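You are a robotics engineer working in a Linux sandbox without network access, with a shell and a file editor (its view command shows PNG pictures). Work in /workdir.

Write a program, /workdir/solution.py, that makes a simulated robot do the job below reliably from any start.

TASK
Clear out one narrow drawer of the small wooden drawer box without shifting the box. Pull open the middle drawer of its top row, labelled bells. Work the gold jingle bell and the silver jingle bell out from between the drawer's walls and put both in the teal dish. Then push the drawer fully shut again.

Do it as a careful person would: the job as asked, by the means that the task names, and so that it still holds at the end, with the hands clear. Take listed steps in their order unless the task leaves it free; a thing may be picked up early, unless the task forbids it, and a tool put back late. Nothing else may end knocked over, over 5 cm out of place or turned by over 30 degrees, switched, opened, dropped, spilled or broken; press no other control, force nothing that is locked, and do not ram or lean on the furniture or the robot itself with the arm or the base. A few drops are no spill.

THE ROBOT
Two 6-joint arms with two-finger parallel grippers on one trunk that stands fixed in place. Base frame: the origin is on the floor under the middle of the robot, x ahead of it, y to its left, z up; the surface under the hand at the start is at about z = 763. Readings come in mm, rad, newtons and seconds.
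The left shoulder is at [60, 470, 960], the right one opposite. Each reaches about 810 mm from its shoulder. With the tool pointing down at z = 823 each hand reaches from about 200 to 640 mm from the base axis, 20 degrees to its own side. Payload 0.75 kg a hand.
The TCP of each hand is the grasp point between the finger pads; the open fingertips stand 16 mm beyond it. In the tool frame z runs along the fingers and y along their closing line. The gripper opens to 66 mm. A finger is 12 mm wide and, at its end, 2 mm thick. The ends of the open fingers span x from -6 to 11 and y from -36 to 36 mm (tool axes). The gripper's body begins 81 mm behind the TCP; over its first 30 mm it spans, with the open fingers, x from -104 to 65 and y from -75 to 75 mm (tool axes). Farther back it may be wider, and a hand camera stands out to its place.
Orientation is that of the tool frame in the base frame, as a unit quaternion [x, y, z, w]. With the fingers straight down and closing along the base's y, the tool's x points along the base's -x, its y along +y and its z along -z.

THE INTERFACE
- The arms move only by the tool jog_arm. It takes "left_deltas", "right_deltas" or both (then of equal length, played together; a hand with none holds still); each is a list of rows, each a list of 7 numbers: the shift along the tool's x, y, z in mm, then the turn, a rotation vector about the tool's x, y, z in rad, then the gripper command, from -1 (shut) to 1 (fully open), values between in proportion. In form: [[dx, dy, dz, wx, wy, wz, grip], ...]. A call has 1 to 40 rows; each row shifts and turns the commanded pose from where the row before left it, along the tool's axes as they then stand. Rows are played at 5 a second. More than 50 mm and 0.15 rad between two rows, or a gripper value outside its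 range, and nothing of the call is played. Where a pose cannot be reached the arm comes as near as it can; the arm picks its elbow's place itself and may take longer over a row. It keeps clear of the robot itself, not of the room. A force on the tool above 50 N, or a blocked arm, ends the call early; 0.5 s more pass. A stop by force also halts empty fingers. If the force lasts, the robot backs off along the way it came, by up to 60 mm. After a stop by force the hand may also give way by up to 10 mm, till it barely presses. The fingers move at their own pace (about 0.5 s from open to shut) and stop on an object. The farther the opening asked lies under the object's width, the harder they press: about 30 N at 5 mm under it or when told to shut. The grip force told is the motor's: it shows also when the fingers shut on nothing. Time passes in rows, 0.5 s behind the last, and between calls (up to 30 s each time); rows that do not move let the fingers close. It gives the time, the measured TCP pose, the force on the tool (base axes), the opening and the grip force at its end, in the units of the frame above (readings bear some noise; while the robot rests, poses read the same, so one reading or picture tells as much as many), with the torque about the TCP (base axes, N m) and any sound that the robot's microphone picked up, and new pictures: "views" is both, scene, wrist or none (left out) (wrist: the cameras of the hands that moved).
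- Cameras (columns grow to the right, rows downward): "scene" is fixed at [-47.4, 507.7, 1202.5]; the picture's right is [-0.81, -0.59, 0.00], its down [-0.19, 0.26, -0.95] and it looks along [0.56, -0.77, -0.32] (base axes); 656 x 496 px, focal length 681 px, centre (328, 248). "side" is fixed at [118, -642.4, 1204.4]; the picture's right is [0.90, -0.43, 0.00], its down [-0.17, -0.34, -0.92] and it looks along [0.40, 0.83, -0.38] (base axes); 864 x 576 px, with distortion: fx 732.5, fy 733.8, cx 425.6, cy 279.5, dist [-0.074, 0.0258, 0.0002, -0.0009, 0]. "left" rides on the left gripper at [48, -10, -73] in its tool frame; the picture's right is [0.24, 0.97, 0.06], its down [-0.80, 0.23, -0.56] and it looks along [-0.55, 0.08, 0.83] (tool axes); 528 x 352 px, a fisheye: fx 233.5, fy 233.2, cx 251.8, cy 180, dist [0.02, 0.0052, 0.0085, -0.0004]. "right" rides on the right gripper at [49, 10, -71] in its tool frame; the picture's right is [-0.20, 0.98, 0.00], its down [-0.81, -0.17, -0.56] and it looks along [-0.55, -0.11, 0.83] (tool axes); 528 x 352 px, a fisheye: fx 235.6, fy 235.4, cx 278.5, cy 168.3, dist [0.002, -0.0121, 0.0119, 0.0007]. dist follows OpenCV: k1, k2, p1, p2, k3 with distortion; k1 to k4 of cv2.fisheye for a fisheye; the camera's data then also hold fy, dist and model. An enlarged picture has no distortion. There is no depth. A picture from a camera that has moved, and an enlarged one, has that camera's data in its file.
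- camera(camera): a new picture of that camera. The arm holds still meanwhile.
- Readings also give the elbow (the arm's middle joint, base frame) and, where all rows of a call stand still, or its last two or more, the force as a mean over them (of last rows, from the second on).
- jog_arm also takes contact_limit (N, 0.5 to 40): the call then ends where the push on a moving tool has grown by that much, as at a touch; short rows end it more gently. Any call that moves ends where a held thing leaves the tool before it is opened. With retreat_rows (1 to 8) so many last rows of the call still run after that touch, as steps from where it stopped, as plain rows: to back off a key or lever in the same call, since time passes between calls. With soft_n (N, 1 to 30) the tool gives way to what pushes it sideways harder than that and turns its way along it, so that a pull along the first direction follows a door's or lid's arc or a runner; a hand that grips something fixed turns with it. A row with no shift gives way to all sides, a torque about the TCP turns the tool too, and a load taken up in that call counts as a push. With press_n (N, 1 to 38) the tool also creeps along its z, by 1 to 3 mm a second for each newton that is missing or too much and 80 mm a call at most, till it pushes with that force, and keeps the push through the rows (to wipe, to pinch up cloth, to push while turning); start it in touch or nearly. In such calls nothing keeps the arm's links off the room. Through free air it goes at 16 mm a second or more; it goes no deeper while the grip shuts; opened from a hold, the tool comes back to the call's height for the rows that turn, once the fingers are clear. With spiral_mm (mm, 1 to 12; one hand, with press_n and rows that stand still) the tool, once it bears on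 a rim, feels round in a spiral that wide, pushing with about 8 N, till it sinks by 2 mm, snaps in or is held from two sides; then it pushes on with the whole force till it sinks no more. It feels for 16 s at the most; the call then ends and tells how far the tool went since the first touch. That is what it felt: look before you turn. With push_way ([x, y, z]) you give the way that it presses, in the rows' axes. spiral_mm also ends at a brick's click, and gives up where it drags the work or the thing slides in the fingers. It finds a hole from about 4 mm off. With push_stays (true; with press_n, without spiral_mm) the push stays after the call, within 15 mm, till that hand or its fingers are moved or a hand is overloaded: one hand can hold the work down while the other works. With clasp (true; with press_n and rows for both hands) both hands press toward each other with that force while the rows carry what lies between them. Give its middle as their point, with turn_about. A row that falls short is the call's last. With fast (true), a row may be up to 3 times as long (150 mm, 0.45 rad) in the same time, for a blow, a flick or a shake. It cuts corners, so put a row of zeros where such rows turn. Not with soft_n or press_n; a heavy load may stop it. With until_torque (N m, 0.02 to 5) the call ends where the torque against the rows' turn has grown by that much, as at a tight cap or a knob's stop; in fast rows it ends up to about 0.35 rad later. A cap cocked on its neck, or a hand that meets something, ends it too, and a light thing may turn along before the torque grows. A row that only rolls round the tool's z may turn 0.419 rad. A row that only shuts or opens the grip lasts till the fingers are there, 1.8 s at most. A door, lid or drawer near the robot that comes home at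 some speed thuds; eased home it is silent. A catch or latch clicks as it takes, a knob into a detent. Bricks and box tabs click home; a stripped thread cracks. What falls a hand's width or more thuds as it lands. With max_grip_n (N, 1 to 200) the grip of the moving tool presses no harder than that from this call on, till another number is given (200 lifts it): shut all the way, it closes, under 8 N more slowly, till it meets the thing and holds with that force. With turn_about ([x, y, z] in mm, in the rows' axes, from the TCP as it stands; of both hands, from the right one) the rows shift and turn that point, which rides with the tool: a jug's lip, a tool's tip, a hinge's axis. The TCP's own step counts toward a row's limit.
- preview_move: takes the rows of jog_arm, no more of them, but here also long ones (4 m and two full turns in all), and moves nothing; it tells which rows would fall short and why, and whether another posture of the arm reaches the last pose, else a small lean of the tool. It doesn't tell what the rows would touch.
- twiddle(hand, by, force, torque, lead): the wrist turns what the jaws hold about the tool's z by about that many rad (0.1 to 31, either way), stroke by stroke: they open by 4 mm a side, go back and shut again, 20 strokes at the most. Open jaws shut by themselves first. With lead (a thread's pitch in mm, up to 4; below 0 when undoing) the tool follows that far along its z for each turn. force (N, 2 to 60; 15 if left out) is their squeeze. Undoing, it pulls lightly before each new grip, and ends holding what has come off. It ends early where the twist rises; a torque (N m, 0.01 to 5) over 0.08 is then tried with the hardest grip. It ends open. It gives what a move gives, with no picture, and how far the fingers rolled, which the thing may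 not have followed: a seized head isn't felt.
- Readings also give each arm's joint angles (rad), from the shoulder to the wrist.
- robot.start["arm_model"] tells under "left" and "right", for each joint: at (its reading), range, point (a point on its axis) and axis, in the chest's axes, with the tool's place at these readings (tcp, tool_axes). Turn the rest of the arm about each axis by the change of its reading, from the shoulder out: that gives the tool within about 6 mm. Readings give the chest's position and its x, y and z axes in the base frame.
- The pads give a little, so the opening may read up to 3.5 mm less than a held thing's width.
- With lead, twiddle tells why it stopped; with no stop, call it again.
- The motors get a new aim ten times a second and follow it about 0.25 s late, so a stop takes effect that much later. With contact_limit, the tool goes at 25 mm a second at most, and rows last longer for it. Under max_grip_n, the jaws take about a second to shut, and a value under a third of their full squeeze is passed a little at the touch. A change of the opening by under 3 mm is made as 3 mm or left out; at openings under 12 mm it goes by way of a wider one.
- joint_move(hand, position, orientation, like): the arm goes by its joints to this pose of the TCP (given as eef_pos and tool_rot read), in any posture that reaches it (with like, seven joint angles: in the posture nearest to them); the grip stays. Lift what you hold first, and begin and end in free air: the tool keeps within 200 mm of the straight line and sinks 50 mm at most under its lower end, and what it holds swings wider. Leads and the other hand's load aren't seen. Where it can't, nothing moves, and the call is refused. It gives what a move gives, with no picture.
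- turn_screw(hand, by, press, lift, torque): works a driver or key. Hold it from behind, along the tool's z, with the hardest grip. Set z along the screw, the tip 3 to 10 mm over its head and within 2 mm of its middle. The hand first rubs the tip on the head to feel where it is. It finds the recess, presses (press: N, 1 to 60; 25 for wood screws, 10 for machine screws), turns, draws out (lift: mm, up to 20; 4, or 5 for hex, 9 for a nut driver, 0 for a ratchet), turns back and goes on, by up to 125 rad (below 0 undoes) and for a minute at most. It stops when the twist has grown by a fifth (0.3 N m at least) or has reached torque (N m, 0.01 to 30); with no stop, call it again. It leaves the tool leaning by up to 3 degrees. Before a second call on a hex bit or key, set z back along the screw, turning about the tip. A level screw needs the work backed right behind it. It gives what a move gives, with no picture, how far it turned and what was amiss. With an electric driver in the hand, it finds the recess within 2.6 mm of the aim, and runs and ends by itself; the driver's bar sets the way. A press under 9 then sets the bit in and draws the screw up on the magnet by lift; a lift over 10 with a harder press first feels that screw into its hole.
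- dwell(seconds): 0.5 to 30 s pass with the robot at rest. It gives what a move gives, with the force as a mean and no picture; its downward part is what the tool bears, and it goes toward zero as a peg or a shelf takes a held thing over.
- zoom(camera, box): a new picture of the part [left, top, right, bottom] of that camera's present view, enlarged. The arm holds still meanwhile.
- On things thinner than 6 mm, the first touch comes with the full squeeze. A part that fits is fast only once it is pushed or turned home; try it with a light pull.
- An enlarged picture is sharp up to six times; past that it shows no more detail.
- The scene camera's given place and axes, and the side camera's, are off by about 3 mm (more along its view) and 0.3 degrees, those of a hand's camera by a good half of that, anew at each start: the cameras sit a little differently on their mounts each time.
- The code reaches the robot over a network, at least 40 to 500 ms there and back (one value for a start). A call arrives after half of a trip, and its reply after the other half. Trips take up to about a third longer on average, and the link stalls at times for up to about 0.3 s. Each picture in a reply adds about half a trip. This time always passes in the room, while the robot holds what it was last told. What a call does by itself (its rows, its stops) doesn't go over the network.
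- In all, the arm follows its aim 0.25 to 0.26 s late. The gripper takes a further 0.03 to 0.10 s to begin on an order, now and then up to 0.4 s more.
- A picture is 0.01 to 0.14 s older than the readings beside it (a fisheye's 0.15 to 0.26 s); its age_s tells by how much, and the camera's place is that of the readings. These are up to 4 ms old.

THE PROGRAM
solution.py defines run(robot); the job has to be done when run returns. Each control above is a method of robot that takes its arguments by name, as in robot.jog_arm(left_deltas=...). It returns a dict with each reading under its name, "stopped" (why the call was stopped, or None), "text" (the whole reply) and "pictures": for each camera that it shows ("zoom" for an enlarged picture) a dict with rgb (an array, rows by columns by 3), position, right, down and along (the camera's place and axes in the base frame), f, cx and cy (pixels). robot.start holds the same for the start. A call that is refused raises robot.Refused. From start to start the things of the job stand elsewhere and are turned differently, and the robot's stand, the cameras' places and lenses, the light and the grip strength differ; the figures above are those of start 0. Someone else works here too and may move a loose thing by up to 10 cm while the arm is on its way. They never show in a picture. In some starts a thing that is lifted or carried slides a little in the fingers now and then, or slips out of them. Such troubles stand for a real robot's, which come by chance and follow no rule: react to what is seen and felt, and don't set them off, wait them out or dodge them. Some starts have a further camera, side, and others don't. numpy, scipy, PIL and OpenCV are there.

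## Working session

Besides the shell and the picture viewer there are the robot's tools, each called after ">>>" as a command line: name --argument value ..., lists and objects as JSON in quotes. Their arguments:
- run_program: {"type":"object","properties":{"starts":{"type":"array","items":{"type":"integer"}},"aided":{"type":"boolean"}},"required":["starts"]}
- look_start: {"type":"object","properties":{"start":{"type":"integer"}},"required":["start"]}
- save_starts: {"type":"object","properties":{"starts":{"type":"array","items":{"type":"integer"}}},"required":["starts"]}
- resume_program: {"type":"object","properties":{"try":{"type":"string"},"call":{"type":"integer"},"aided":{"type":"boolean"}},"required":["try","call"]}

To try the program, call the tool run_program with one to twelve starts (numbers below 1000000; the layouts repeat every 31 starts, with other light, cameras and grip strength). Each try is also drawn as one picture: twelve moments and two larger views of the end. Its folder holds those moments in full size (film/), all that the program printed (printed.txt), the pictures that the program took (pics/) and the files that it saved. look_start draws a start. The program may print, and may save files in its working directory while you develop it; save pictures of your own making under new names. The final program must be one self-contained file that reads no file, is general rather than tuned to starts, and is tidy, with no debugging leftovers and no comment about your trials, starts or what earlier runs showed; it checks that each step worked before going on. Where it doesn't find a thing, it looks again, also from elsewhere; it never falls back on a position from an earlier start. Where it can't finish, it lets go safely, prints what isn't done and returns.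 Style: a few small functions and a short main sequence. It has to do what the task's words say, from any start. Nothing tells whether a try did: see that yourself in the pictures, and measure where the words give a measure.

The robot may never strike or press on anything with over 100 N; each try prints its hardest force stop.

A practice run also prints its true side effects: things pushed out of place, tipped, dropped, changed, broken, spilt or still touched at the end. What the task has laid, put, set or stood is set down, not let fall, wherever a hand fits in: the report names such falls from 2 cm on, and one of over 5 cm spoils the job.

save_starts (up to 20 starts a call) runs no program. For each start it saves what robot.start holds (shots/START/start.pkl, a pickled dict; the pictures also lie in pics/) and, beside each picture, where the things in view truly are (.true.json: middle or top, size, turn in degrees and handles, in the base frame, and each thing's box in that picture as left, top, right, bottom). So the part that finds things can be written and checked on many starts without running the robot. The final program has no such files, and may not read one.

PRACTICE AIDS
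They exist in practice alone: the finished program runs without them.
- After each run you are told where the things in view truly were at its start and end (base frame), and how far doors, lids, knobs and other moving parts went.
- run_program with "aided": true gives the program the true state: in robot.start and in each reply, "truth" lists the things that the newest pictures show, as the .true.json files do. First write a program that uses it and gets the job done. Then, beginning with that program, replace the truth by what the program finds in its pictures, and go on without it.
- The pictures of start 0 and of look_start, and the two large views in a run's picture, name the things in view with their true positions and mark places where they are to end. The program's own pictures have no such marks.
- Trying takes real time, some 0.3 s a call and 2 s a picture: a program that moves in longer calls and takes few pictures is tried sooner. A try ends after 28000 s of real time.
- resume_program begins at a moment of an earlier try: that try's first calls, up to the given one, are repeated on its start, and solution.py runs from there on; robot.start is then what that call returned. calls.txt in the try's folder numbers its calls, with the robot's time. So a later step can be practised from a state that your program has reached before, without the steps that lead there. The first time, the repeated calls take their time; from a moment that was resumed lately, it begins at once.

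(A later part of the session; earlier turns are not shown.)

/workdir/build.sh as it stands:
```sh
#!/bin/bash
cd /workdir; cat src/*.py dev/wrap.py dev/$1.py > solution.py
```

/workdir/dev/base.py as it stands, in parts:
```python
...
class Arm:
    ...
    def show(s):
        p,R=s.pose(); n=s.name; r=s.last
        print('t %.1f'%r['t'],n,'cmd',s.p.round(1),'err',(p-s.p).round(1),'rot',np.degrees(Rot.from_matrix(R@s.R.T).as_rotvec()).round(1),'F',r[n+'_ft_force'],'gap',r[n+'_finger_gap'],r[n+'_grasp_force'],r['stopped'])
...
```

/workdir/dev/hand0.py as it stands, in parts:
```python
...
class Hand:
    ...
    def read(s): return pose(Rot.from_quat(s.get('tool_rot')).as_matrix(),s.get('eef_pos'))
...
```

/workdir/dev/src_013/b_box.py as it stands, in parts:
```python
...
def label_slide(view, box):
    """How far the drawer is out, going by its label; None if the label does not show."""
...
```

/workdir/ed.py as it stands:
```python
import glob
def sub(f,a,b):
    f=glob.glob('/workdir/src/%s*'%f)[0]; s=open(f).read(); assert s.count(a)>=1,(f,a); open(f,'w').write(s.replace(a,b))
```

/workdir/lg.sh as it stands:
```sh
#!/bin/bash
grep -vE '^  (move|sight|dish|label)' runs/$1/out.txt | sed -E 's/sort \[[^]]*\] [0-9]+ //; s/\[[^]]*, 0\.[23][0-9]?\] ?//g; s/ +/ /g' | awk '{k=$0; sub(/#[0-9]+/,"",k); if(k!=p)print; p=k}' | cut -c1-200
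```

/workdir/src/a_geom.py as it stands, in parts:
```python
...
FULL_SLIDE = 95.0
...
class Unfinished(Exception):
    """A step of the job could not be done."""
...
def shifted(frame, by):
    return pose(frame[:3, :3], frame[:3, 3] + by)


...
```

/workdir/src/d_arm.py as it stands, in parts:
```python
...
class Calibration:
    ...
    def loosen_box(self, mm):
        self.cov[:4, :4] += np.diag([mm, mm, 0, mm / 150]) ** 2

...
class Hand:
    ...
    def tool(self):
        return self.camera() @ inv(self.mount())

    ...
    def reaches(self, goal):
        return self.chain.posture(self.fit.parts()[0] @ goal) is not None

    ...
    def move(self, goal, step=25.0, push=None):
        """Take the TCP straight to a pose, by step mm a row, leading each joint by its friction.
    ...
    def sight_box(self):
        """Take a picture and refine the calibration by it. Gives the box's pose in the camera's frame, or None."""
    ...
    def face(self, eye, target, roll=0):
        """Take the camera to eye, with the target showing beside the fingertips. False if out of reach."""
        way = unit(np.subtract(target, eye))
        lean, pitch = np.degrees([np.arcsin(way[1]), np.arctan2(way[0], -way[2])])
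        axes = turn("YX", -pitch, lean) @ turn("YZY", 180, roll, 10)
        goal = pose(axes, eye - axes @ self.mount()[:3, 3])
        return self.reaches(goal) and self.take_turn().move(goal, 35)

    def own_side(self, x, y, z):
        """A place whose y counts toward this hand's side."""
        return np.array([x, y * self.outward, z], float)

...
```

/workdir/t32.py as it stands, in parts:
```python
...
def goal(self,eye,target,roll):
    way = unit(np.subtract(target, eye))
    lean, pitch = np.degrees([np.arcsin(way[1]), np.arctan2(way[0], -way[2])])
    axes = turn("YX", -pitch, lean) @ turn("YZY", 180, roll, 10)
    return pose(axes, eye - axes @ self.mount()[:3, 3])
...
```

>>> run_program --starts '[11,21,29,9]' --aided true

```text
start 11: the program ran to its end; ended at 321 s after 179 calls; force stops 0; side effects: none; picture: runs/017_start11/film.png
truly, at the start (base frame, mm): bells drawer middle [628.0, -65.0, 845.0], slid to 0.0 (shut 0.0, open 95.0); sorting dish middle [434.0, -176.0, 775.0], turned -69.0 degrees; small drawer box middle [638.0, -65.0, 825.0], turned -94.0 degrees; buttons drawer middle [635.0, 28.0, 845.0], slid to 0.0 (shut 0.0, open 95.0); twine drawer middle [622.0, -158.0, 845.0], slid to 0.0 (shut 0.0, open 95.0); foam drawer middle [635.0, 28.0, 784.0], slid to 0.0 (shut 0.0, open 95.0); blue pulpboard tag middle [564.0, 237.0, 762.0], turned -142.0 degrees; enamel dot backing film middle [613.0, 154.0, 761.0], turned -121.0 degrees; spare drawer middle [622.0, -158.0, 784.0], slid to 0.0 (shut 0.0, open 95.0); gems drawer middle [628.0, -65.0, 784.0], slid to 0.0 (shut 0.0, open 95.0)
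truly, at the end (base frame, mm): bells drawer middle [628.0, -65.0, 845.0], slid to 0.2 (shut 0.0, open 95.0); jingle bell middle [445.0, -174.0, 774.0], turned 25.0 degrees; sorting dish middle [434.0, -176.0, 775.0], turned -69.0 degrees; jingle bell middle [422.0, -182.0, 774.0], turned -40.0 degrees; small drawer box middle [638.0, -66.0, 825.0], turned -94.0 degrees; cream pulpboard tag middle [580.0, 333.0, 762.0], turned -59.0 degrees; blue pulpboard tag middle [564.0, 237.0, 762.0], turned -142.0 degrees; cocoa card middle [616.0, -518.0, 769.0], turned -92.0 degrees
truly, parts that move: bells drawer slides from 0 (shut) to 95 (open) mm: 0 at the start, 0 to 94.9 on the way, 0.2 at the end; buttons drawer slides from 0 (shut) to 95 (open) mm: 0 at the start, 0 to 0 on the way, 0 at the end; twine drawer slides from 0 (shut) to 95 (open) mm: 0 at the start, 0 to 0 on the way, 0 at the end; foam drawer slides from 0 (shut) to 95 (open) mm: 0 at the start, 0 to 0 on the way, 0 at the end; spare drawer slides from 0 (shut) to 95 (open) mm: 0 at the start, 0 to 0 on the way, 0 at the end; gems drawer slides from 0 (shut) to 95 (open) mm: 0 at the start, 0 to 0 on the way, 0 at the end; press crank turns from 0 (shut) to 1080 (open) degrees: 0 at the start, 0 to 0 on the way, 0 at the end; stamp press lid turns from 0 (shut) to 186 (open) degrees: -1.2 at the start, -1.2 to -1.2 on the way, -1.2 at the end

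start 21: the program ran to its end; ended at 418 s after 186 calls; force stops 0; side effects: none; picture: runs/017_start21/film.png
truly, at the start (base frame, mm): bells drawer middle [622.0, 42.0, 845.0], slid to 0.0 (shut 0.0, open 95.0); sorting dish middle [445.0, -61.0, 773.0], turned 55.0 degrees; small drawer box middle [632.0, 41.0, 824.0], turned -94.0 degrees; buttons drawer middle [628.0, 135.0, 845.0], slid to 0.0 (shut 0.0, open 95.0); enamel dot backing film middle [567.0, 264.0, 761.0], turned -89.0 degrees; foam drawer middle [628.0, 135.0, 784.0], slid to 0.0 (shut 0.0, open 95.0); gems drawer middle [622.0, 42.0, 784.0], slid to 0.0 (shut 0.0, open 95.0); twine drawer middle [617.0, -51.0, 845.0], slid to 0.0 (shut 0.0, open 95.0); spare drawer middle [617.0, -51.0, 784.0], slid to 0.0 (shut 0.0, open 95.0); blue pulpboard tag middle [634.0, 347.0, 761.0], turned -96.0 degrees; cream pulpboard tag middle [655.0, 411.0, 761.0], turned -82.0 degrees; press crank middle [801.0, 276.0, 893.0], turned to 0.0 degrees (shut 0.0, open 1080.0)
truly, at the end (base frame, mm): bells drawer middle [622.0, 42.0, 845.0], slid to 0.0 (shut 0.0, open 95.0); jingle bell middle [458.0, -64.0, 774.0], turned 99.0 degrees; sorting dish middle [444.0, -60.0, 773.0], turned 55.0 degrees; jingle bell middle [445.0, -75.0, 774.0], turned 9.0 degrees; small drawer box middle [632.0, 41.0, 824.0], turned -93.0 degrees; large enamel dot middle [544.0, 291.0, 763.0], turned -89.0 degrees; large enamel dot middle [556.0, 291.0, 763.0], turned -89.0 degrees; large enamel dot middle [567.0, 292.0, 763.0], turned -89.0 degrees; large enamel dot middle [579.0, 292.0, 763.0], turned -89.0 degrees; enamel dot backing film middle [567.0, 264.0, 761.0], turned -89.0 degrees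; cocoa card middle [613.0, -411.0, 768.0], turned -91.0 degrees
truly, parts that move: bells drawer slides from 0 (shut) to 95 (open) mm: 0 at the start, 0 to 95 on the way, 0 at the end; buttons drawer slides from 0 (shut) to 95 (open) mm: 0 at the start, 0 to 0 on the way, 0 at the end; foam drawer slides from 0 (shut) to 95 (open) mm: 0 at the start, 0 to 0 on the way, 0 at the end; gems drawer slides from 0 (shut) to 95 (open) mm: 0 at the start, 0 to 0 on the way, 0 at the end; twine drawer slides from 0 (shut) to 95 (open) mm: 0 at the start, 0 to 0 on the way, 0 at the end; spare drawer slides from 0 (shut) to 95 (open) mm: 0 at the start, 0 to 0 on the way, 0 at the end; press crank turns from 0 (shut) to 1080 (open) degrees: 0 at the start, 0 to 0 on the way, 0 at the end; stamp press lid turns from 0 (shut) to 186 (open) degrees: -1.2 at the start, -1.2 to -1.2 on the way, -1.2 at the end

start 29: the program ran to its end; ended at 328 s after 188 calls; force stops 0; side effects: none; picture: runs/017_start29/film.png
truly, at the start (base frame, mm): bells drawer middle [639.0, 73.0, 848.0], slid to 0.0 (shut 0.0, open 95.0); sorting dish middle [442.0, -96.0, 777.0], turned -100.0 degrees; small drawer box middle [648.0, 72.0, 827.0], turned -96.0 degrees; twine drawer middle [628.0, -20.0, 848.0], slid to 0.0 (shut 0.0, open 95.0); spare drawer middle [628.0, -20.0, 787.0], slid to 0.0 (shut 0.0, open 95.0); buttons drawer middle [649.0, 166.0, 848.0], slid to 0.0 (shut 0.0, open 95.0); gems drawer middle [639.0, 73.0, 787.0], slid to 0.0 (shut 0.0, open 95.0); enamel dot backing film middle [609.0, 322.0, 764.0], turned -87.0 degrees; foam drawer middle [649.0, 166.0, 787.0], slid to 0.0 (shut 0.0, open 95.0); cocoa card middle [606.0, -379.0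, 771.0], turned -94.0 degrees; ink pad lid middle [711.0, -234.0, 776.0], turned -80.0 degrees
truly, at the end (base frame, mm): bells drawer middle [638.0, 72.0, 848.0], slid to 0.0 (shut 0.0, open 95.0); jingle bell middle [455.0, -92.0, 777.0], turned 170.0 degrees; sorting dish middle [442.0, -96.0, 777.0], turned -100.0 degrees; jingle bell middle [450.0, -112.0, 777.0], turned 165.0 degrees; small drawer box middle [648.0, 71.0, 827.0], turned -96.0 degrees; cocoa card middle [606.0, -379.0, 771.0], turned -94.0 degrees; clear stamp block middle [599.0, -525.0, 776.0], turned -96.0 degrees; enamel dot backing film middle [609.0, 322.0, 764.0], turned -87.0 degrees; pull tab middle [621.0, -457.0, 771.0], slid to -0.0 (shut 0.0, open 12.0)
truly, parts that move: bells drawer slides from 0 (shut) to 95 (open) mm: 0 at the start, 0 to 95 on the way, 0 at the end; twine drawer slides from 0 (shut) to 95 (open) mm: 0 at the start, 0 to 0 on the way, 0 at the end; spare drawer slides from 0 (shut) to 95 (open) mm: 0 at the start, 0 to 0 on the way, 0 at the end; buttons drawer slides from 0 (shut) to 95 (open) mm: 0 at the start, 0 to 0 on the way, 0 at the end; gems drawer slides from 0 (shut) to 95 (open) mm: 0 at the start, 0 to 0 on the way, 0 at the end; foam drawer slides from 0 (shut) to 95 (open) mm: 0 at the start, 0 to 0 on the way, 0 at the end; pull tab slides from 0 (shut) to 12 (open) mm: -0 at the start, -0 to -0 on the way, -0 at the end; stamp press lid turns from 0 (shut) to 186 (open) degrees: -1.2 at the start, -1.2 to -1.2 on the way, -1.2 at the end

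start 9: the program ran to its end; ended at 383 s after 195 calls; force stops 0; side effects: none; picture: runs/017_start9/film.png
truly, at the start (base frame, mm): bells drawer middle [511.0, 38.0, 835.0], slid to 0.0 (shut 0.0, open 95.0); sorting dish middle [364.0, -84.0, 764.0], turned -78.0 degrees; small drawer box middle [521.0, 38.0, 814.0], turned -87.0 degrees; buttons drawer middle [506.0, 131.0, 835.0], slid to 0.0 (shut 0.0, open 95.0); twine drawer middle [517.0, -56.0, 835.0], slid to 0.0 (shut 0.0, open 95.0); foam drawer middle [506.0, 131.0, 774.0], slid to 0.0 (shut 0.0, open 95.0); enamel dot backing film middle [454.0, 250.0, 751.0], turned -78.0 degrees; blue pulpboard tag middle [405.0, 330.0, 751.0], turned -56.0 degrees; gems drawer middle [511.0, 38.0, 774.0], slid to 0.0 (shut 0.0, open 95.0); spare drawer middle [517.0, -56.0, 774.0], slid to 0.0 (shut 0.0, open 95.0); press crank middle [684.0, 257.0, 883.0], turned to 0.0 degrees (shut 0.0, open 1080.0); cream pulpboard tag middle [499.0, 394.0, 751.0], turned -136.0 degrees
truly, at the end (base frame, mm): bells drawer middle [511.0, 37.0, 835.0], slid to 0.1 (shut 0.0, open 95.0); jingle bell middle [377.0, -82.0, 764.0], turned -141.0 degrees; sorting dish middle [364.0, -84.0, 764.0], turned -78.0 degrees; jingle bell middle [363.0, -64.0, 764.0], turned -162.0 degrees; small drawer box middle [521.0, 38.0, 814.0], turned -86.0 degrees; blue pulpboard tag middle [405.0, 330.0, 751.0], turned -56.0 degrees; large enamel dot middle [426.0, 273.0, 753.0], turned -78.0 degrees; large enamel dot middle [437.0, 275.0, 753.0], turned -78.0 degrees; small enamel dot middle [428.0, 262.0, 753.0], turned -78.0 degrees; large enamel dot middle [448.0, 277.0, 753.0], turned -78.0 degrees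; large enamel dot middle [460.0, 280.0, 753.0], turned -78.0 degrees; cream pulpboard tag middle [499.0, 394.0, 751.0], turned -136.0 degrees; enamel dot backing film middle [454.0, 250.0, 751.0], turned -78.0 degrees; cocoa card middle [557.0, -413.0, 758.0], turned -85.0 degrees; buttons drawer middle [505.0, 130.0, 835.0], slid to 0.0 (shut 0.0, open 95.0); pull tab middle [585.0, -488.0, 758.0], slid to 0.0 (shut 0.0, open 12.0)
truly, parts that move: bells drawer slides from 0 (shut) to 95 (open) mm: 0 at the start, 0 to 95 on the way, 0.1 at the end; buttons drawer slides from 0 (shut) to 95 (open) mm: 0 at the start, 0 to 0 on the way, 0 at the end; twine drawer slides from 0 (shut) to 95 (open) mm: 0 at the start, 0 to 0 on the way, 0 at the end; foam drawer slides from 0 (shut) to 95 (open) mm: 0 at the start, 0 to 0 on the way, 0 at the end; gems drawer slides from 0 (shut) to 95 (open) mm: 0 at the start, 0 to 0 on the way, 0 at the end; spare drawer slides from 0 (shut) to 95 (open) mm: 0 at the start, 0 to 0 on the way, 0 at the end; press crank turns from 0 (shut) to 1080 (open) degrees: 0 at the start, 0 to 0 on the way, 0 at the end; pull tab slides from 0 (shut) to 12 (open) mm: 0 at the start, 0 to 0 on the way, 0 at the end
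```

```bash
cd /workdir && for s in 11 21; do echo == $s; ./lg.sh 017_start$s | grep -v TRUTH; done
```

```text
== 11
 find 122 [580.4 -47.3 846. ]
 grip 0 15.1 26.8
 grip 36 36.0 0.0
 bells near [-127.6 -124. -73.5] 
 bells near [-28.8 0. -7. ] [-53.79, 24.25, -7.0, 8.5, 1.44] [-31.79, -6.25, -7.0, 8.5, 1.11] [21.58, -48.25, -7.0, 8.62, 0.45] [22.58, -33.62, -7.0, 7.12, 0.42]
 plan right [-53.8 24.2 -7. 8.5] merit -1.8 [ 14. 17.2 128.2 3.2 0. 10.9 0. 0. 0. ] room 4.6
 plan right [-31.8 -6.2 -7. 8.5] merit -1.9 [ 12.3 -3.3 138.5 2.8 0. 12.1 0. 0. 0. ] room 5.8
 plan left [-53.8 24.2 -7. 8.5] merit -20.0 [ 33.5 -19.8 -147.5 2.2 0. 10.9 0. 0. 0. ] room -5.8
 plan left [-31.8 -6.2 -7. 8.5] merit -99.0 [37.7 -9.6 39.8 5.9 0. 13.2 0. 0. 0. ] room -0.6
 plan right [-127.6 -124. -73.5 8.5] merit -0.6 [ 20. -10.6 -152.2 3.2 0. 10.9 13.5 3.7 1.3] room 8.9
 plan right [-127.6 -124. -73.5 8.5] merit -0.8 [ 2.3 -12.5 -157.3 2.8 0. 12.1 -9.7 -10. 1.8] room 8.6
## grasp right [-53.8 24.2 -7. 8.5] merit -1.8
 grip 0 15.6 27.0
 plan right [-127.6 -124. -73.5 8.5] merit -0.6 [ 20. -10.6 -152.2 3.2 0. 10.9 13.5 3.7 1.3] room 8.9
 grip 22.5 22.6 0.1
 bells near [-126.6 -124. -73.5] [-116.1, -120.88, -73.5, 8.75, 1.51]
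 bells near [-28.9 0. -7. ] [-31.81, -6.0, -7.0, 8.5, 1.1] [21.57, -47.25, -7.0, 8.0, 0.46] [21.69, -33.38, -7.0, 7.75, 0.42] 
 plan right [-31.8 -6. -7. 8.5] merit -1.9 [ 12.2 -3.4 138.3 3.1 0. 12.1 0. 0. 0. ] room 5.9
 plan left [-31.8 -6. -7. 8.5] merit -99.0 [37.5 -9.7 38.8 5.6 0. 13.4 0. 0. 0. ] room -0.6
 plan right [-126.6 -124. -73.5 8.5] merit -0.8 [ 0. -12.8 -147.4 3.1 0. 12.1 -11.7 -7.6 1.8] room 8.7
## grasp right [-31.8 -6. -7. 8.5] merit -1.9
 grip 0 15.4 26.9
 plan right [-126.6 -124. -73.5 8.5] merit -0.8 [ 0. -12.8 -147.4 3.1 0. 12.1 -11.7 -7.6 1.8] room 8.7
 grip 22.5 22.3 0.1
 bells near [-126.6 -123. -73.5] [-138.22, -129.75, -73.5, 8.75, 1.1] [-115.97, -120.75, -73.5, 8.75, 1.5]
 grip 66.0 66.0 0.1
 grip 0 15.1 26.9
 grip 36 36.0 0.1
 grip 36.0 36.0 0.0
== 21
 find 118 [554.5 11.3 859.3]
 grip 0 15.0 31.6
 grip 36 36.0 0.1
 bells near [-111. -112. -73.5] 
 bells near [-29. 0. -7.] [-44.08, 16.5, -7.0, 9.0, 1.44] [-33.46, -24.12, -7.0, 9.12, 1.19] 
 plan left [-44.1 16.5 -7. 9. ] merit -1.6 [ 8.1 -1.9 50.1 3.8 0. 11.1 0. 0. 0. ] room 4.8
 plan left [-33.5 -24.1 -7. 9.1] merit -2.0 [ 16.1 -2.6 -135.8 2.9 0. 12.4 0. 0. 0. ] room 6.2
 plan right [-44.1 16.5 -7. 9. ] merit -6.3 [ 31.3 17.2 -40.7 4.5 0. 12.3 0. 0. 0. ] room 0.8
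 plan right [-33.5 -24.1 -7. 9.1] merit -20.6 [ 27.1 11.8 153. 3.1 0. 12.3 0. 0. 0. ] room -6.0
 plan left [-111. -112. -73.5 9. ] merit -2.0 [ 26.7 27.6 -60.5 3.8 0. 11.1 13.7 -2.7 1.5] room 6.5
 plan left [-111. -112. -73.5 9.1] merit -1.7 [ 25.8 1.4 -133.7 2.9 0. 12.4 6.9 -12.3 2.3] room 6.8
 plan right [-111. -112. -73.5 9. ] merit -0.7 [ 24.5 24.3 -57.5 4.5 0. 12.3 -1.1 14. 1.3] room 7.6
## grasp left [-44.1 16.5 -7. 9. ] merit -1.6
 grip 0 16.1 30.9
 plan left [-111. -112. -73.5 9. ] merit -2.0 [ 27.4 27.7 -60. 3.8 0. 11.1 13.5 -3.8 1.6] room 6.7
 grip 23.5 23.1 0.1
 bells near [-111. -113. -73.5] [-95.5, -115.75, -73.5, 9.0, 1.02] [-80.0, -111.5, -73.5, 7.25, 0.47]
 bells near [-28.4 0. -7. ] [-33.07, -24.38, -7.0, 9.12, 1.22] 
 plan left [-33.1 -24.4 -7. 9.1] merit -2.1 [ 16.3 -2.6 -135.2 3. 0. 12.5 0. 0. 0. ] room 6.1
 plan right [-33.1 -24.4 -7. 9.1] merit -20.7 [ 25.3 12. 153. 3.1 0. 12.2 0. 0. 0. ] room -6.0
 plan left [-111. -113. -73.5 9.1] merit -2.4 [ 24.3 -2.7 -70. 3. 0. 12.5 -5.9 -12.2 2.4] room 6.0
## grasp left [-33.1 -24.4 -7. 9.1] merit -2.1
 grip 0 16.1 30.8
 plan left [-111. -113. -73.5 9.1] merit -2.4 [ 24.3 -2.7 -70. 3. 0. 12.5 -5.9 -12.2 2.4] room 6.0
 grip 23.75 24.1 0.0
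 bells near [-112. -112. -73.5] [-110.12, -127.5, -73.5, 9.0, 1.03] [-95.5, -115.38, -73.5, 8.62, 0.95] [-80.38, -110.75, -73.5, 7.25, 0.43] 
 grip 66.0 65.8 0.0
 grip 0 15.0 31.6
SOUND heard thud
 grip 36 36.0 0.0
 grip 36.0 36.0 0.1
```

```bash
cd /workdir && for s in 29 9; do echo == $s; ./lg.sh 017_start$s | grep -v TRUTH; done; cat > final.sh <<'EOF'
#!/bin/bash
cd /workdir; cat src/*.py | grep -v '#DEV$' > solution.py; python -c "import ast;ast.parse(open('solution.py').read())"; wc -l solution.py
EOF
chmod +x final.sh; cp -r src dev/src_017
```

```text
== 29
 find 126 [576. 72.4 843.3]
 grip 0 14.8 32.1
 grip 36 36.0 0.1
 bells near [-114. -190. -73.5] 
 bells near [-28.8 0. -7. ] [-47.44, -27.5, -7.0, 9.12, 1.14] [-47.57, 18.62, -7.0, 9.25, 1.44] [-13.69, -59.62, -7.0, 7.25, 0.49] 
 plan left [-47.6 18.6 -7. 9.2] merit -1.7 [ 4.7 -2.1 58.6 3.6 0. 10.6 0. 0. 0. ] room 4.5
 plan left [-47.4 -27.5 -7. 9.1] merit -1.2 [ 11.7 -17.9 -120.7 3.5 0. 11.1 0. 0. 0. ] room 6.2
 plan right [-47.6 18.6 -7. 9.2] merit -20.7 [47.9 6.4 -6.7 3.9 0. 11.6 0. 0. 0. ] room -5.8
 plan right [-47.4 -27.5 -7. 9.1] merit -21.0 [ 35.7 8.4 160.8 3.8 0. 12.6 0. 0. 0. ] room -6.0
 plan left [-114. -190. -73.5 9.2] merit -2.2 [ 36.6 -1.4 11.1 3.6 0. 10.6 8.5 -10.9 1.7] room 6.0
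 plan left [-114. -190. -73.5 9.1] merit -1.9 [ 31.2 -9.7 -161.7 3.5 0. 11.1 5.3 -13. 1.3] room 5.8
## grasp left [-47.4 -27.5 -7. 9.1] merit -1.2
 grip 0 16.8 33.1
 plan left [-114. -190. -73.5 9.1] merit -1.9 [ 31.2 -9.7 -161.7 3.5 0. 11.1 5.3 -13. 1.3] room 5.8
 grip 23.75 23.8 0.2
 bells near [-114. -189. -73.5] [-104.0, -204.62, -73.5, 9.25, 1.33] 
 bells near [-25.3 0. -7. ] [-46.28, 18.5, -7.0, 9.25, 1.44] [-1.03, 51.12, -7.0, 7.12, 0.44] [17.97, -46.12, -7.0, 9.0, 0.49] 
 plan left [-46.3 18.5 -7. 9.2] merit -2.4 [ 4.7 -3.3 57.8 3.4 0. 12. 0. 0. 0. ] room 3.9
 plan right [-46.3 18.5 -7. 9.2] merit -20.7 [ 48. 7. -10.1 3.4 0. 12. 0. 0. 0. ] room -5.8
 plan left [-114. -189. -73.5 9.2] merit -2.7 [31.4 2.8 13.1 3.4 0. 12. 7.3 8.1 1.5] room 4.8
## grasp left [-46.3 18.5 -7. 9.2] merit -2.4
 grip 0 16.8 33.3
 plan left [-114. -189. -73.5 9.2] merit -2.7 [32. 5.6 6.8 3.4 0. 12. 7.9 7.3 1.4] room 4.7
 grip 24.0 23.8 0.0
 bells near [-114. -190. -73.5] [-104.0, -204.88, -73.5, 9.25, 1.22] [-101.25, -184.5, -73.5, 9.25, 1.47] 
 grip 66.0 65.8 0.1
 grip 0 14.8 33.5
 grip 36 36.0 0.1
Not done: the drawer's label does not show
 grip 36.0 36.0 0.1
== 9
 find 125 [437.7 47.5 837.1]
 grip 0 14.8 33.0
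 grip 36 35.8 0.1
 bells near [ -94. -113. -73.5] 
 bells near [-28.8 0. -7. ] [-71.66, 23.75, -7.0, 9.25, 1.31] [-35.78, -9.75, -7.0, 9.25, 1.08] 
 plan left [-71.7 23.8 -7. 9.2] merit -6.5 [ -7.3 -13.9 34.6 3.2 0. 13. 0. 0. 0. ] room 0.3
 plan left [-35.8 -9.8 -7. 9.2] merit -1.2 [ 4.5 6.3 35. 3.2 0. 11.2 0. 0. 0. ] room 5.8
 plan right [-71.7 23.8 -7. 9.2] merit -6.4 [16.9 15. 53.9 3.6 0. 14.4 0. 0. 0. ] room 3.4
 plan right [-35.8 -9.8 -7. 9.2] merit -1.4 [ 8.3 -4.6 -37. 3.2 0. 11.7 0. 0. 0. ] room 6.4
 plan left [ -94. -113. -73.5 9.2] merit -1.2 [ 19.9 7.4 -95.2 3.2 0. 13. -4.6 -13.2 2.2] room 7.3
 plan left [ -94. -113. -73.5 9.2] merit -2.2 [ 20.9 0.9 30.5 3.2 0. 11.2 -6.3 -12.4 2.2] room 4.8
 plan right [ -94. -113. -73.5 9.2] merit -0.9 [ 21.7 -6.8 116.6 3.6 0. 14.4 13.3 4.2 2. ] room 8.3
 plan right [ -94. -113. -73.5 9.2] merit -1.2 [ 9.6 -2.5 -53. 3.2 0. 11.7 4.4 -13.3 2.7] room 7.9
## grasp right [-35.8 -9.8 -7. 9.2] merit -1.4
 grip 0 16.2 32.8
 plan right [ -94. -113. -73.5 9.2] merit -1.2 [ 9.6 -4.4 -43.2 3.2 0. 11.7 1.3 13.9 2.6] room 8.1
 grip 24.0 24.1 0.0
 bells near [ -94. -112. -73.5] [-93.12, -92.5, -73.5, 9.25, 1.21] 
 bells near [-28.7 0. -7. ] [-71.72, 23.62, -7.0, 9.25, 1.33] [0.03, 52.62, -7.0, 7.0, 0.45] 
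 plan left [-71.7 23.6 -7. 9.2] merit -6.6 [ -7.6 -13.8 34.4 3.4 0. 13. 0. 0. 0. ] room 0.2
 plan right [-71.7 23.6 -7. 9.2] merit -6.3 [16.8 13.3 53.9 3.7 0. 14. 0. 0. 0. ] room 2.8
 plan left [ -94. -112. -73.5 9.2] merit -1.4 [ 19.1 7.7 -94.6 3.4 0. 13. -7.8 -12.1 2.2] room 6.3
 plan right [ -94. -112. -73.5 9.2] merit -1.0 [ 20.1 -8. 115.5 3.7 0. 14. 13.7 -2.8 2.1] room 7.9
## grasp right [-71.7 23.6 -7. 9.2] merit -6.3
 grip 0 15.7 33.9
 plan right [ -94. -112. -73.5 9.2] merit -1.0 [ 20.1 -8. 115.5 3.7 0. 14. 13.7 -2.8 2.1] room 7.9
 grip 24.0 23.8 0.0
 bells near [ -94. -112. -73.5] [-93.25, -92.62, -73.5, 9.25, 1.15] [-80.12, -111.38, -73.5, 9.25, 1.49] 
 grip 66.0 66.1 0.0
 grip 0 14.8 32.8
 grip 36 35.8 0.0
 grip 36.0 35.8 0.0
```

```bash
cd /workdir && grep -n "" runs/017_start29/out.txt | tail -42 | cut -c1-220; echo; grep -B12 -A6 thud runs/017_start21/out.txt | cut -c1-220
```

```text
197:  bells near [-114.  -190.   -73.5] [-150.62, -226.88, -73.5, 8.5, 0.3] [-148.25, -205.88, -73.5, 7.0, 0.27] [-134.62, -155.75, -73.5, 7.12, 0.3] [-127.75, -224.62, -73.5, 9.0, 0.31] [-104.0, -204.88, -73.5, 9.25, 1.
198:   TRUTH #155 bell [-33.  -1.   0.] 92.1 jing [-105.1 -185.1  -71. ] 0 sort [-117.6 -190.5  -71. ] 0 jing [-107.9 -205.5  -71. ] 0 smal [ 68.6  -0.8 -21. ] 0
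199:  grip 66.0 65.8 0.1
200:  move r [-239.5 -532.   202.6] err [1.  0.2 0.5] F [ 2.1  2.3 -9.5] gap 65.8 t 269.4 # 157
201:  move l [-139.9   22.7  123.6] err [-0.3  1.9 -1.1] F [-9.8 12.  -0.4] gap 23.8 t 272.4 # 158
202:  sight 104 True chi 2 jump [-0.   0.1  0. ] box [573.3  79.  846. ] zeros [  4.   -2.3   9.3 -12.8  20.  -39.8] mount [-0.7 -0.8 -3.4]
203:  label contrast 0.56 slide 91.4
204:  move l [-330.3  305.2  204. ] err [ 1.   1.5 -0.5] F [12.5 -5.2  4.3] gap 23.8 t 275.4 # 160
205:  move r [   3.5 -142.3  122.6] err [ 1.3 -1.  -0.2] F [-17.  -13.9  -3.4] gap 0.0 t 280.0 # 161
206:  move r [  39.5 -105.6   73.3] err [-1.  -0.7 -0.6] F [-24.8 -20.9  -2.7] gap 0.0 t 282.0 # 162
207:  move r [  39.5 -105.6   62.3] err [-0.5 -0.4 -0.7] F [2.8 2.  6.8] gap 0.0 t 283.4 # 163
208:  move r [  39.5 -105.6   61.3] err [-0.2 -0.6  0. ] F [20.9 16.5 20.8] gap 0.0 t 285.0 # 164
209:   TRUTH #164 bell [-33.  -1.   0.] 92.1 jing [-105.1 -185.1  -71. ] 0 sort [-117.6 -190.5  -71. ] 0 jing [-107.9 -205.5  -71. ] 0 smal [ 68.6  -0.8 -21. ] 0
210:  move l [-155.5    0.    22.6] err [-1.3 -1.5 -0.7] F [-7.9 12.4  3.7] gap 35.7 t 289.0 # 165
211:  move l [-125.5    0.    10.6] err [-1.2 -1.5 -1.6] F [-9.3 11.6  4.1] gap 35.7 t 290.8 # 166
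212:  move l [-125.5    0.    10.6] err [-1.  -1.6 -1.3] F [-2.6  3.  -2.6] gap 35.7 t 291.8 # 167
213:  move l [-125.5    0.    10.6] err [-1.  -1.6 -1.3] F [-2.5  2.5 -3.8] gap 35.7 t 292.8 # 168
214:  move l [-125.5    0.    10.6] err [-1.  -1.6 -1.3] F [-2.7  2.  -3.6] gap 35.7 t 293.8 # 169
215:  sight 60 True chi 0 jump [-0.   0.1  0. ] box [573.3  79.1 846. ] zeros [  3.9  -2.4   9.4 -12.9  20.1 -39.7] mount [-0.7 -0.8 -3.4]
216:  move l [-110.5   -0.     7.6] err [-1.6 -2.3 -2.1] F [-7.5 12.7  2.4] gap 35.7 t 295.7 # 171
217:  move l [-110.5   -0.     7.6] err [-0.7 -1.7 -0.9] F [ 5.9 -7.4 -2.2] gap 35.7 t 296.7 # 172
218:  move l [-110.5   -0.     7.6] err [-0.7 -1.7 -0.9] F [ 5.4 -6.8 -2.6] gap 35.7 t 297.7 # 173
219:  move l [-110.5   -0.     7.6] err [-0.7 -1.7 -0.9] F [ 5.6 -6.4 -2.9] gap 35.7 t 298.7 # 174
220:  grip 0 14.8 33.5
221:  move l [-110.7   -0.9    6.8] err [ 0.1 -0.1  0.1] F [ 3.1 -7.4 -0.7] gap 14.8 t 300.9 # 176
222:   TRUTH #176 bell [-32.9  -2.    0. ] 91.6 jing [-105.1 -185.1  -71. ] 0 sort [-117.6 -190.5  -71. ] 0 jing [-107.9 -205.5  -71. ] 0 smal [ 67.7  -1.9 -21. ] 0
223:  move l [-33.1   0.    7.6] err [-1.8 -0.4 -1.3] F [-14.4  12.5   5.1] gap 14.8 t 305.6 # 177
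224:   TRUTH #177 bell [42.5 -1.7  0. ] 15.9 jing [-105.1 -185.1  -71. ] 0 sort [-117.6 -190.5  -71. ] 0 jing [-107.9 -205.5  -71. ] 0 smal [ 67.7  -1.9 -21. ] 0
225:  move l [-16.3   0.    7.6] err [-2.  -0.6 -1.1] F [-17.5  18.2   5.4] gap 14.8 t 310.2 # 178
226:   TRUTH #178 bell [58.7 -1.9  0. ] -0.0 jing [-105.1 -185.1  -71. ] 0 sort [-117.6 -190.5  -71. ] 0 jing [-107.9 -205.5  -71. ] 0 smal [ 68.7  -1.8 -21. ] 0
227:  move l [-18.3  -0.6   6.5] err [ 0.1 -0.1  0.1] F [ 4.7 -7.9  0.5] gap 14.8 t 311.2 # 179
228:  grip 36 36.0 0.1
229:  move l [-43.5  -1.8  16.6] err [-0.1  0.6 -2. ] F [ 13.8 -14.8  -7.4] gap 36.0 t 314.0 # 181
230:  move l [-43.5  -1.2 104.6] err [-0.6 -0.  -1.7] F [-0.8 -0.7 -8.1] gap 36.0 t 315.9 # 182
231:   TRUTH #182 bell [58.7 -1.9  0. ] 0.0 jing [-105.1 -185.1  -71. ] 0 sort [-117.6 -190.5  -71. ] 0 jing [-107.9 -205.5  -71. ] 0 smal [ 68.7  -1.8 -21. ] 0
232:  move r [  39.3 -106.2   61.3] err [ 0.1 -0.9 -0. ] F [-10.7  -9.5  -3.6] gap 0.0 t 317.5 # 183
233:  move r [  39.5 -105.6   81.3] err [ 0.2 -1.4 -0.2] F [-0.9 -1.1 -8.9] gap 0.0 t 319.2 # 184
234:  move r [   3.5 -142.3  122.6] err [ 0.7 -1.  -0.8] F [24.1 16.8  1. ] gap 0.0 t 320.9 # 185
235:  move r [-239.5 -532.   202.6] err [-0.3  0.2  1.1] F [9.6 3.  2.5] gap 0.0 t 324.2 # 186
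236:Not done: the drawer's label does not show
237:  grip 36.0 36.0 0.1
238:  move l [-329.9  305.6  204. ] err [1.7 1.2 0.1] F [10.9 -3.9  4.1] gap 36.0 t 328.1 # 188

  move r [  41.  -103.4   62.5] err [-0.8 -0.1 -2.4] F [-14.3 -10.1  10.7] gap 0.0 t 357.3 # 161
   TRUTH #161 bell [-36.   -0.3   0. ] 94.6 jing [ -99.2 -115.3  -71. ] 34 sort [-113.5 -112.1  -72. ] 0 jing [-111.6 -127.   -71. ] 0 smal [ 68.2  -0.  -21. ] 0
  move l [-158.8    0.    22.6] err [ 1.5  0.2 -0.8] F [-8.2 13.5  5.1] gap 36.0 t 362.0 # 162
  move l [-128.8    0.    10.6] err [ 0.3 -0.9 -0.2] F [-7.9 14.   4.3] gap 36.0 t 363.9 # 163
  sight 62 True chi 1 jump [-0.5  0.1  0. ] box [547.8  37.3 845.7] zeros [ 0.4 -6.1 -0.2 45.7 46.1 40.5] mount [-0.2 -0.3  0.4]
  move l [-113.8    0.     7.6] err [ 0.3  0.7 -1. ] F [-8.9 12.9  4.3] gap 36.0 t 366.6 # 165
  move l [-113.8    0.     7.6] err [ 0.4  0.2 -0.8] F [-5.2  8.1 -2.9] gap 36.0 t 367.9 # 166
  grip 0 15.0 31.6
  move l [-113.4    0.3    6.8] err [ 0.  -0.1 -0. ] F [-4.8  8.1  0.1] gap 15.0 t 370.8 # 168
   TRUTH #168 bell [-36.   -0.3   0. ] 94.5 jing [ -99.2 -115.3  -71. ] 34 sort [-113.5 -112.1  -72. ] 0 jing [-111.6 -127.   -71. ] 0 smal [ 68.2  -0.  -21. ] 0
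  move l [-33.1   0.    7.6] err [-0.4 -0.5 -0.6] F [-12.1  15.2   6.3] gap 15.0 t 376.1 # 169
   TRUTH #169 bell [43.1 -0.5  0. ] 14.9 jing [ -99.2 -115.3  -71. ] 34 sort [-113.5 -112.1  -72. ] 0 jing [-111.6 -127.   -71. ] 0 smal [ 68.2  -0.  -21. ] 0
SOUND heard thud
  move l [-17.6   0.    7.6] err [-1.  -0.3 -0.5] F [-13.1  16.4   4. ] gap 15.0 t 380.5 # 170
   TRUTH #170 bell [58.1  0.4  0. ] 0.1 jing [ -99.2 -115.3  -71. ] 34 sort [-113.5 -112.1  -72. ] 0 jing [-111.6 -127.   -71. ] 0 smal [ 68.2  -0.  -21. ] 0
  move l [-18.6  -0.3   7.1] err [ 0.  -0.1  0.1] F [-3.8  5.3 -1.5] gap 15.0 t 381.8 # 171
  grip 36 36.0 0.0
  move l [-43.6  -0.4  17.2] err [ 1.5  0.3 -0.5] F [ 14.  -16.9  -8.1] gap 36.0 t 385.3 # 173
  move l [-42.1  -0.1 106.7] err [ 0.7  0.3 -2.1] F [-0.3  1.1 -8.1] gap 36.0 t 387.2 # 174
```

```bash
cd /workdir && awk '/## grasp/{c++} c==1' runs/017_start29/out.txt | cut -c1-230 | head -50
```

```text
## grasp left [-47.4 -27.5  -7.    9.1] merit -1.2
  move l [-46.6   7.4  73.1] err [-0.2  0.2 -0.4] F [-28.8  16.6  -5.2] gap 23.5 t 164.5 # 93
  sight 28 False chi 0 jump [0. 0. 0.] box [573.2  79.3 846.4] zeros [  3.8  -3.5   9.9 -12.1  20.2 -40.5] mount [-0.7 -0.8 -3.5]
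  move l [-47.  -10.1  28.2] err [ 0.1  0.7 -0.7] F [ 7.6 -3.7  6.4] gap 23.5 t 166.2 # 95
  move l [-47.1 -15.9  13.3] err [ 1.9 -1.4  2.4] F [-4.4  4.   3.4] gap 23.5 t 167.8 # 96
  move l [-47.1 -15.9  13.3] err [-0.8  0.9  1. ] F [ 21.1 -14.2  -2. ] gap 23.5 t 168.8 # 97
  move l [-47.2 -20.2   2.1] err [0.4 1.2 0.7] F [-25.7  18.4   0.8] gap 23.5 t 170.6 # 98
   TRUTH #98 bell [-36.1  -0.3   0. ] 95.0 jing [-48.1  17.4  -4. ] 0 sort [-117.6 -190.5  -71. ] 0 jing [-48.  -28.8  -4. ] 0 smal [ 68.6  -0.8 -21. ] 0
  grip 0 16.8 33.1
   TRUTH #99 bell [-33.  -1.   0.] 91.9 jing [-46.1  17.7  -4. ] 0 sort [-117.6 -190.5  -71. ] 0 jing [-47.9 -29.8  -4. ] 0 smal [ 68.6  -0.8 -21. ] 0
  move l [-47.  -13.   20.7] err [-0.1  0.3 -0.4] F [ 23.  -18.2  -3.1] gap 16.8 t 173.6 # 100
  move l [-46.6   7.4  73.1] err [ 0.   0.9 -0.7] F [-3.7  1.7 -9.1] gap 16.8 t 175.6 # 101
   TRUTH #101 bell [-33.  -1.   0.] 92.0 jing [-46.1  17.7  -4. ] 0 sort [-117.6 -190.5  -71. ] 0 jing [-47.   -1.5  65. ] 0 smal [ 68.6  -0.8 -21. ] 0
  plan left [-114.  -190.   -73.5    9.1] merit -1.9 [  31.2   -9.7 -161.7    3.5    0.    11.1    5.3  -13.     1.3] room 5.8
  move l [-112.4 -194.9   72.8] err [0.6 0.6 0.3] F [-21.4  28.4  -4.4] gap 16.8 t 179.5 # 102
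  dish 0.39 [-119. -188.  -59.] 41.0 colour 0.35 0.38
  move l [-112.4 -194.9  -19.7] err [0.1 0.9 0.2] F [ 6.1 -7.1  6. ] gap 16.8 t 181.9 # 104
  dish 0.45 [-117. -190.  -59.] 44.0 colour 0.32 0.34
  move l [-112.4 -194.9  -50.7] err [-0.4  0.7  0.1] F [ 5.5 -6.9  6.1] gap 16.8 t 183.7 # 106
  move l [-112.4 -194.9  -64.7] err [0.1 0.9 0.1] F [-18.6  23.6   6. ] gap 16.8 t 185.3 # 107
   TRUTH #107 bell [-33.  -1.   0.] 92.0 jing [-46.1  17.7  -4. ] 0 sort [-117.6 -190.5  -71. ] 0 jing [-109.1 -203.6  -70. ] 11 smal [ 68.6  -0.8 -21. ] 0
  grip 23.75 23.8 0.2
  move l [-112.4 -194.9  -44.7] err [-0.4  1.4 -1.5] F [ 19.6 -25.3  -7.5] gap 23.8 t 188.1 # 109
  move l [-112.4 -194.9   72.8] err [ 0.4  0.9 -1.3] F [-8.8 12.4 -0.2] gap 23.8 t 189.8 # 110
   TRUTH #110 bell [-33.  -1.   0.] 92.0 jing [-46.1  17.7  -4. ] 0 sort [-117.6 -190.5  -71. ] 0 jing [-107.9 -205.5  -71. ] 0 smal [ 68.6  -0.8 -21. ] 0
  move l [-330.1  305.1  203.6] err [ 2.1  1.1 -0.5] F [11.7 -4.6  4. ] gap 23.8 t 195.1 # 111
  move r [-157.5 -221.5   76.7] err [-0.   0.5  0.3] F [-10.1 -12.1  -0.2] gap 65.8 t 199.9 # 112
  sight 0 False chi 1 jump [0. 0. 0.] box [579.3  80.9 847.4] zeros [  1.8   4.5  -8.1   1.1  -4.7 -47.7] mount [-0.9  0.3 -0.4]
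  dish 0.87 [-114. -189.  -59.] 44.0 colour 0.37 0.39
  move r [-156.8 -220.7   76.8] err [-0.3 -0.1  0.3] F [-4.9 -6.2  1.6] gap 65.8 t 201.3 # 114
  sight 0 False chi 1 jump [0. 0. 0.] box [579.3  80.9 847.4] zeros [  1.8   4.5  -8.1   1.1  -4.7 -47.7] mount [-0.9  0.3 -0.4]
  move r [-155.8 -242.7   71.4] err [-0.5  1.4 -0.5] F [12.2 13.2 -1.2] gap 65.8 t 203.0 # 117
  sight 0 False chi 1 jump [0. 0. 0.] box [579.3  80.9 847.4] zeros [  1.8   4.5  -8.1   1.1  -4.7 -47.7] mount [-0.9  0.3 -0.4]
  bells near [-114.  -189.   -73.5] [-150.75, -226.38, -73.5, 8.12, 0.33] [-134.5, -155.5, -73.5, 7.25, 0.32] [-128.12, -224.75, -73.5, 8.88, 0.32] [-122.25, -211.75, -73.5, 7.0, 0.32] [-104.0, -204.62, -73.5, 9.25, 1.33] [-81.0, 
   TRUTH #119 bell [-33.  -1.   0.] 92.0 sort [-117.6 -190.5  -71. ] 0 jing [-107.9 -205.5  -71. ] 0 smal [ 68.6  -0.8 -21. ] 0
  move r [-239.5 -532.   202.6] err [1.1 0.5 1.4] F [ 2.6  1.8 -6.7] gap 65.8 t 208.2 # 120
  move l [-139.9   22.7  123.6] err [-0.4  0.4  0.1] F [-9.9 12.9 -0.6] gap 23.8 t 210.9 # 121
  sight 105 True chi 1 jump [0.  0.1 0. ] box [573.3  79.4 846.3] zeros [  3.7  -3.3   9.9 -12.   20.2 -40.4] mount [-0.7 -0.8 -3.4]
  label contrast 0.56 slide 91.3
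  move l [-64.2  28.3  78.7] err [-0.2  0.  -1.2] F [-20.3  16.   -4.4] gap 66.1 t 215.5 # 123
  sight 29 False chi 1 jump [0. 0. 0.] box [573.3  79.4 846.3] zeros [  3.7  -3.3   9.9 -12.   20.2 -40.4] mount [-0.7 -0.8 -3.4]
  move l [-62.6  46.1  72.5] err [ 0.8 -0.6  0.3] F [ 19.7 -14.1  -0.3] gap 66.1 t 217.9 # 126
  sight 30 False chi 1 jump [0. 0. 0.] box [573.3  79.4 846.3] zeros [  3.7  -3.3   9.9 -12.   20.2 -40.4] mount [-0.7 -0.8 -3.4]
  bells near [-25.3   0.   -7. ] [-68.03, -26.38, -7.0, 10.12, 0.3] [-46.28, 18.5, -7.0, 9.25, 1.44] [-1.03, 51.12, -7.0, 7.12, 0.44] [10.09, -26.25, -7.0, 10.5, 0.33] [17.97, -46.12, -7.0, 9.0, 0.49] [37.84, -55.5, -7.0, 7.62, 0.
   TRUTH #128 bell [-33.  -1.   0.] 92.0 jing [-46.1  17.7  -4. ] 0 sort [-117.6 -190.5  -71. ] 0 jing [-107.9 -205.5  -71. ] 0 smal [ 68.6  -0.8 -21. ] 0
  plan left [-46.3  18.5  -7.    9.2] merit -2.4 [ 4.7 -3.3 57.8  3.4  0.  12.   0.   0.   0. ] room 3.9
  plan right [-46.3  18.5  -7.    9.2] merit -20.7 [ 48.    7.  -10.1   3.4   0.   12.    0.    0.    0. ] room -5.8
  plan left [-114.  -189.   -73.5    9.2] merit -2.7 [31.4  2.8 13.1  3.4  0.  12.   7.3  8.1  1.5] room 4.8
```

```bash
cd /workdir && cat > /tmp/e1.py <<'EOF'
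import sys; sys.path.insert(0,'/workdir')
from ed import sub
sub('d','''        for _ in range(4):
            if not self.move(goal, step):
                return False
            if np.all(abs(self.tool()[:3, 3] - goal[:3, 3]) < within):
                break
        return True
''','''        aim = goal
        for gain in (0.3, 0.7, 0.7, 0.7, 0):
            if not self.move(aim, step):
                return False
            miss = (self.tool() - goal)[:3, 3]
            aim = shifted(aim, -gain * np.clip(miss, -2, 2))
            if np.all(abs(miss) < within) or not self.reaches(aim):
                break
        return True
''')
sub('f','''def measure_slide(hand, expected):
    """Look how far the drawer is out."""
    for x, y, z in ((-130, 10, 150), (-170, 40, 170), (-230, 0, 130)):
        if hand.face(hand.own_side(x - expected, y, z), [-expected / 2, 0, 0]):
            box = hand.sight_box()
            if box is not None and (slide := label_slide(hand.view, box)) is not None:
                return slide
    raise Unfinished("the drawer's label does not show")
''','''def look_at_drawer(hand, expected):
    """Look where the box stands now. Gives how far the drawer is out, or None if that does not show."""
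    for x, y, z in ((-130, 10, 150), (-170, 40, 170), (-150, 110, 140), (-230, 0, 130), (-200, 160, 130)):
        if hand.face(hand.own_side(x - expected, y, z), [-expected / 2, 0, 0]):
            box = hand.sight_box()
            if box is not None and (slide := label_slide(hand.view, box)) is not None:
                return slide
    return None


def measure_slide(hands, expected):
    for hand in hands:
        if (slide := look_at_drawer(hand, expected)) is not None:
            return slide
    raise Unfinished("the drawer's label does not show")
''')
sub('f','''    slide = measure_slide(worker, FULL_SLIDE)''','''    slide = measure_slide(hands, FULL_SLIDE)''')
sub('f','''            for hand in reversed(hands):
                hand.fit.loosen_box(1.5)
                slide = measure_slide(hand, to)
''','''            for hand in hands:
                hand.fit.loosen_box(1.5)
            if helper is not None:
                look_at_drawer(helper, to)
            slide = measure_slide(hands, to)
''')
EOF
python /tmp/e1.py && ./build.sh full
```

```text
(no output)
```

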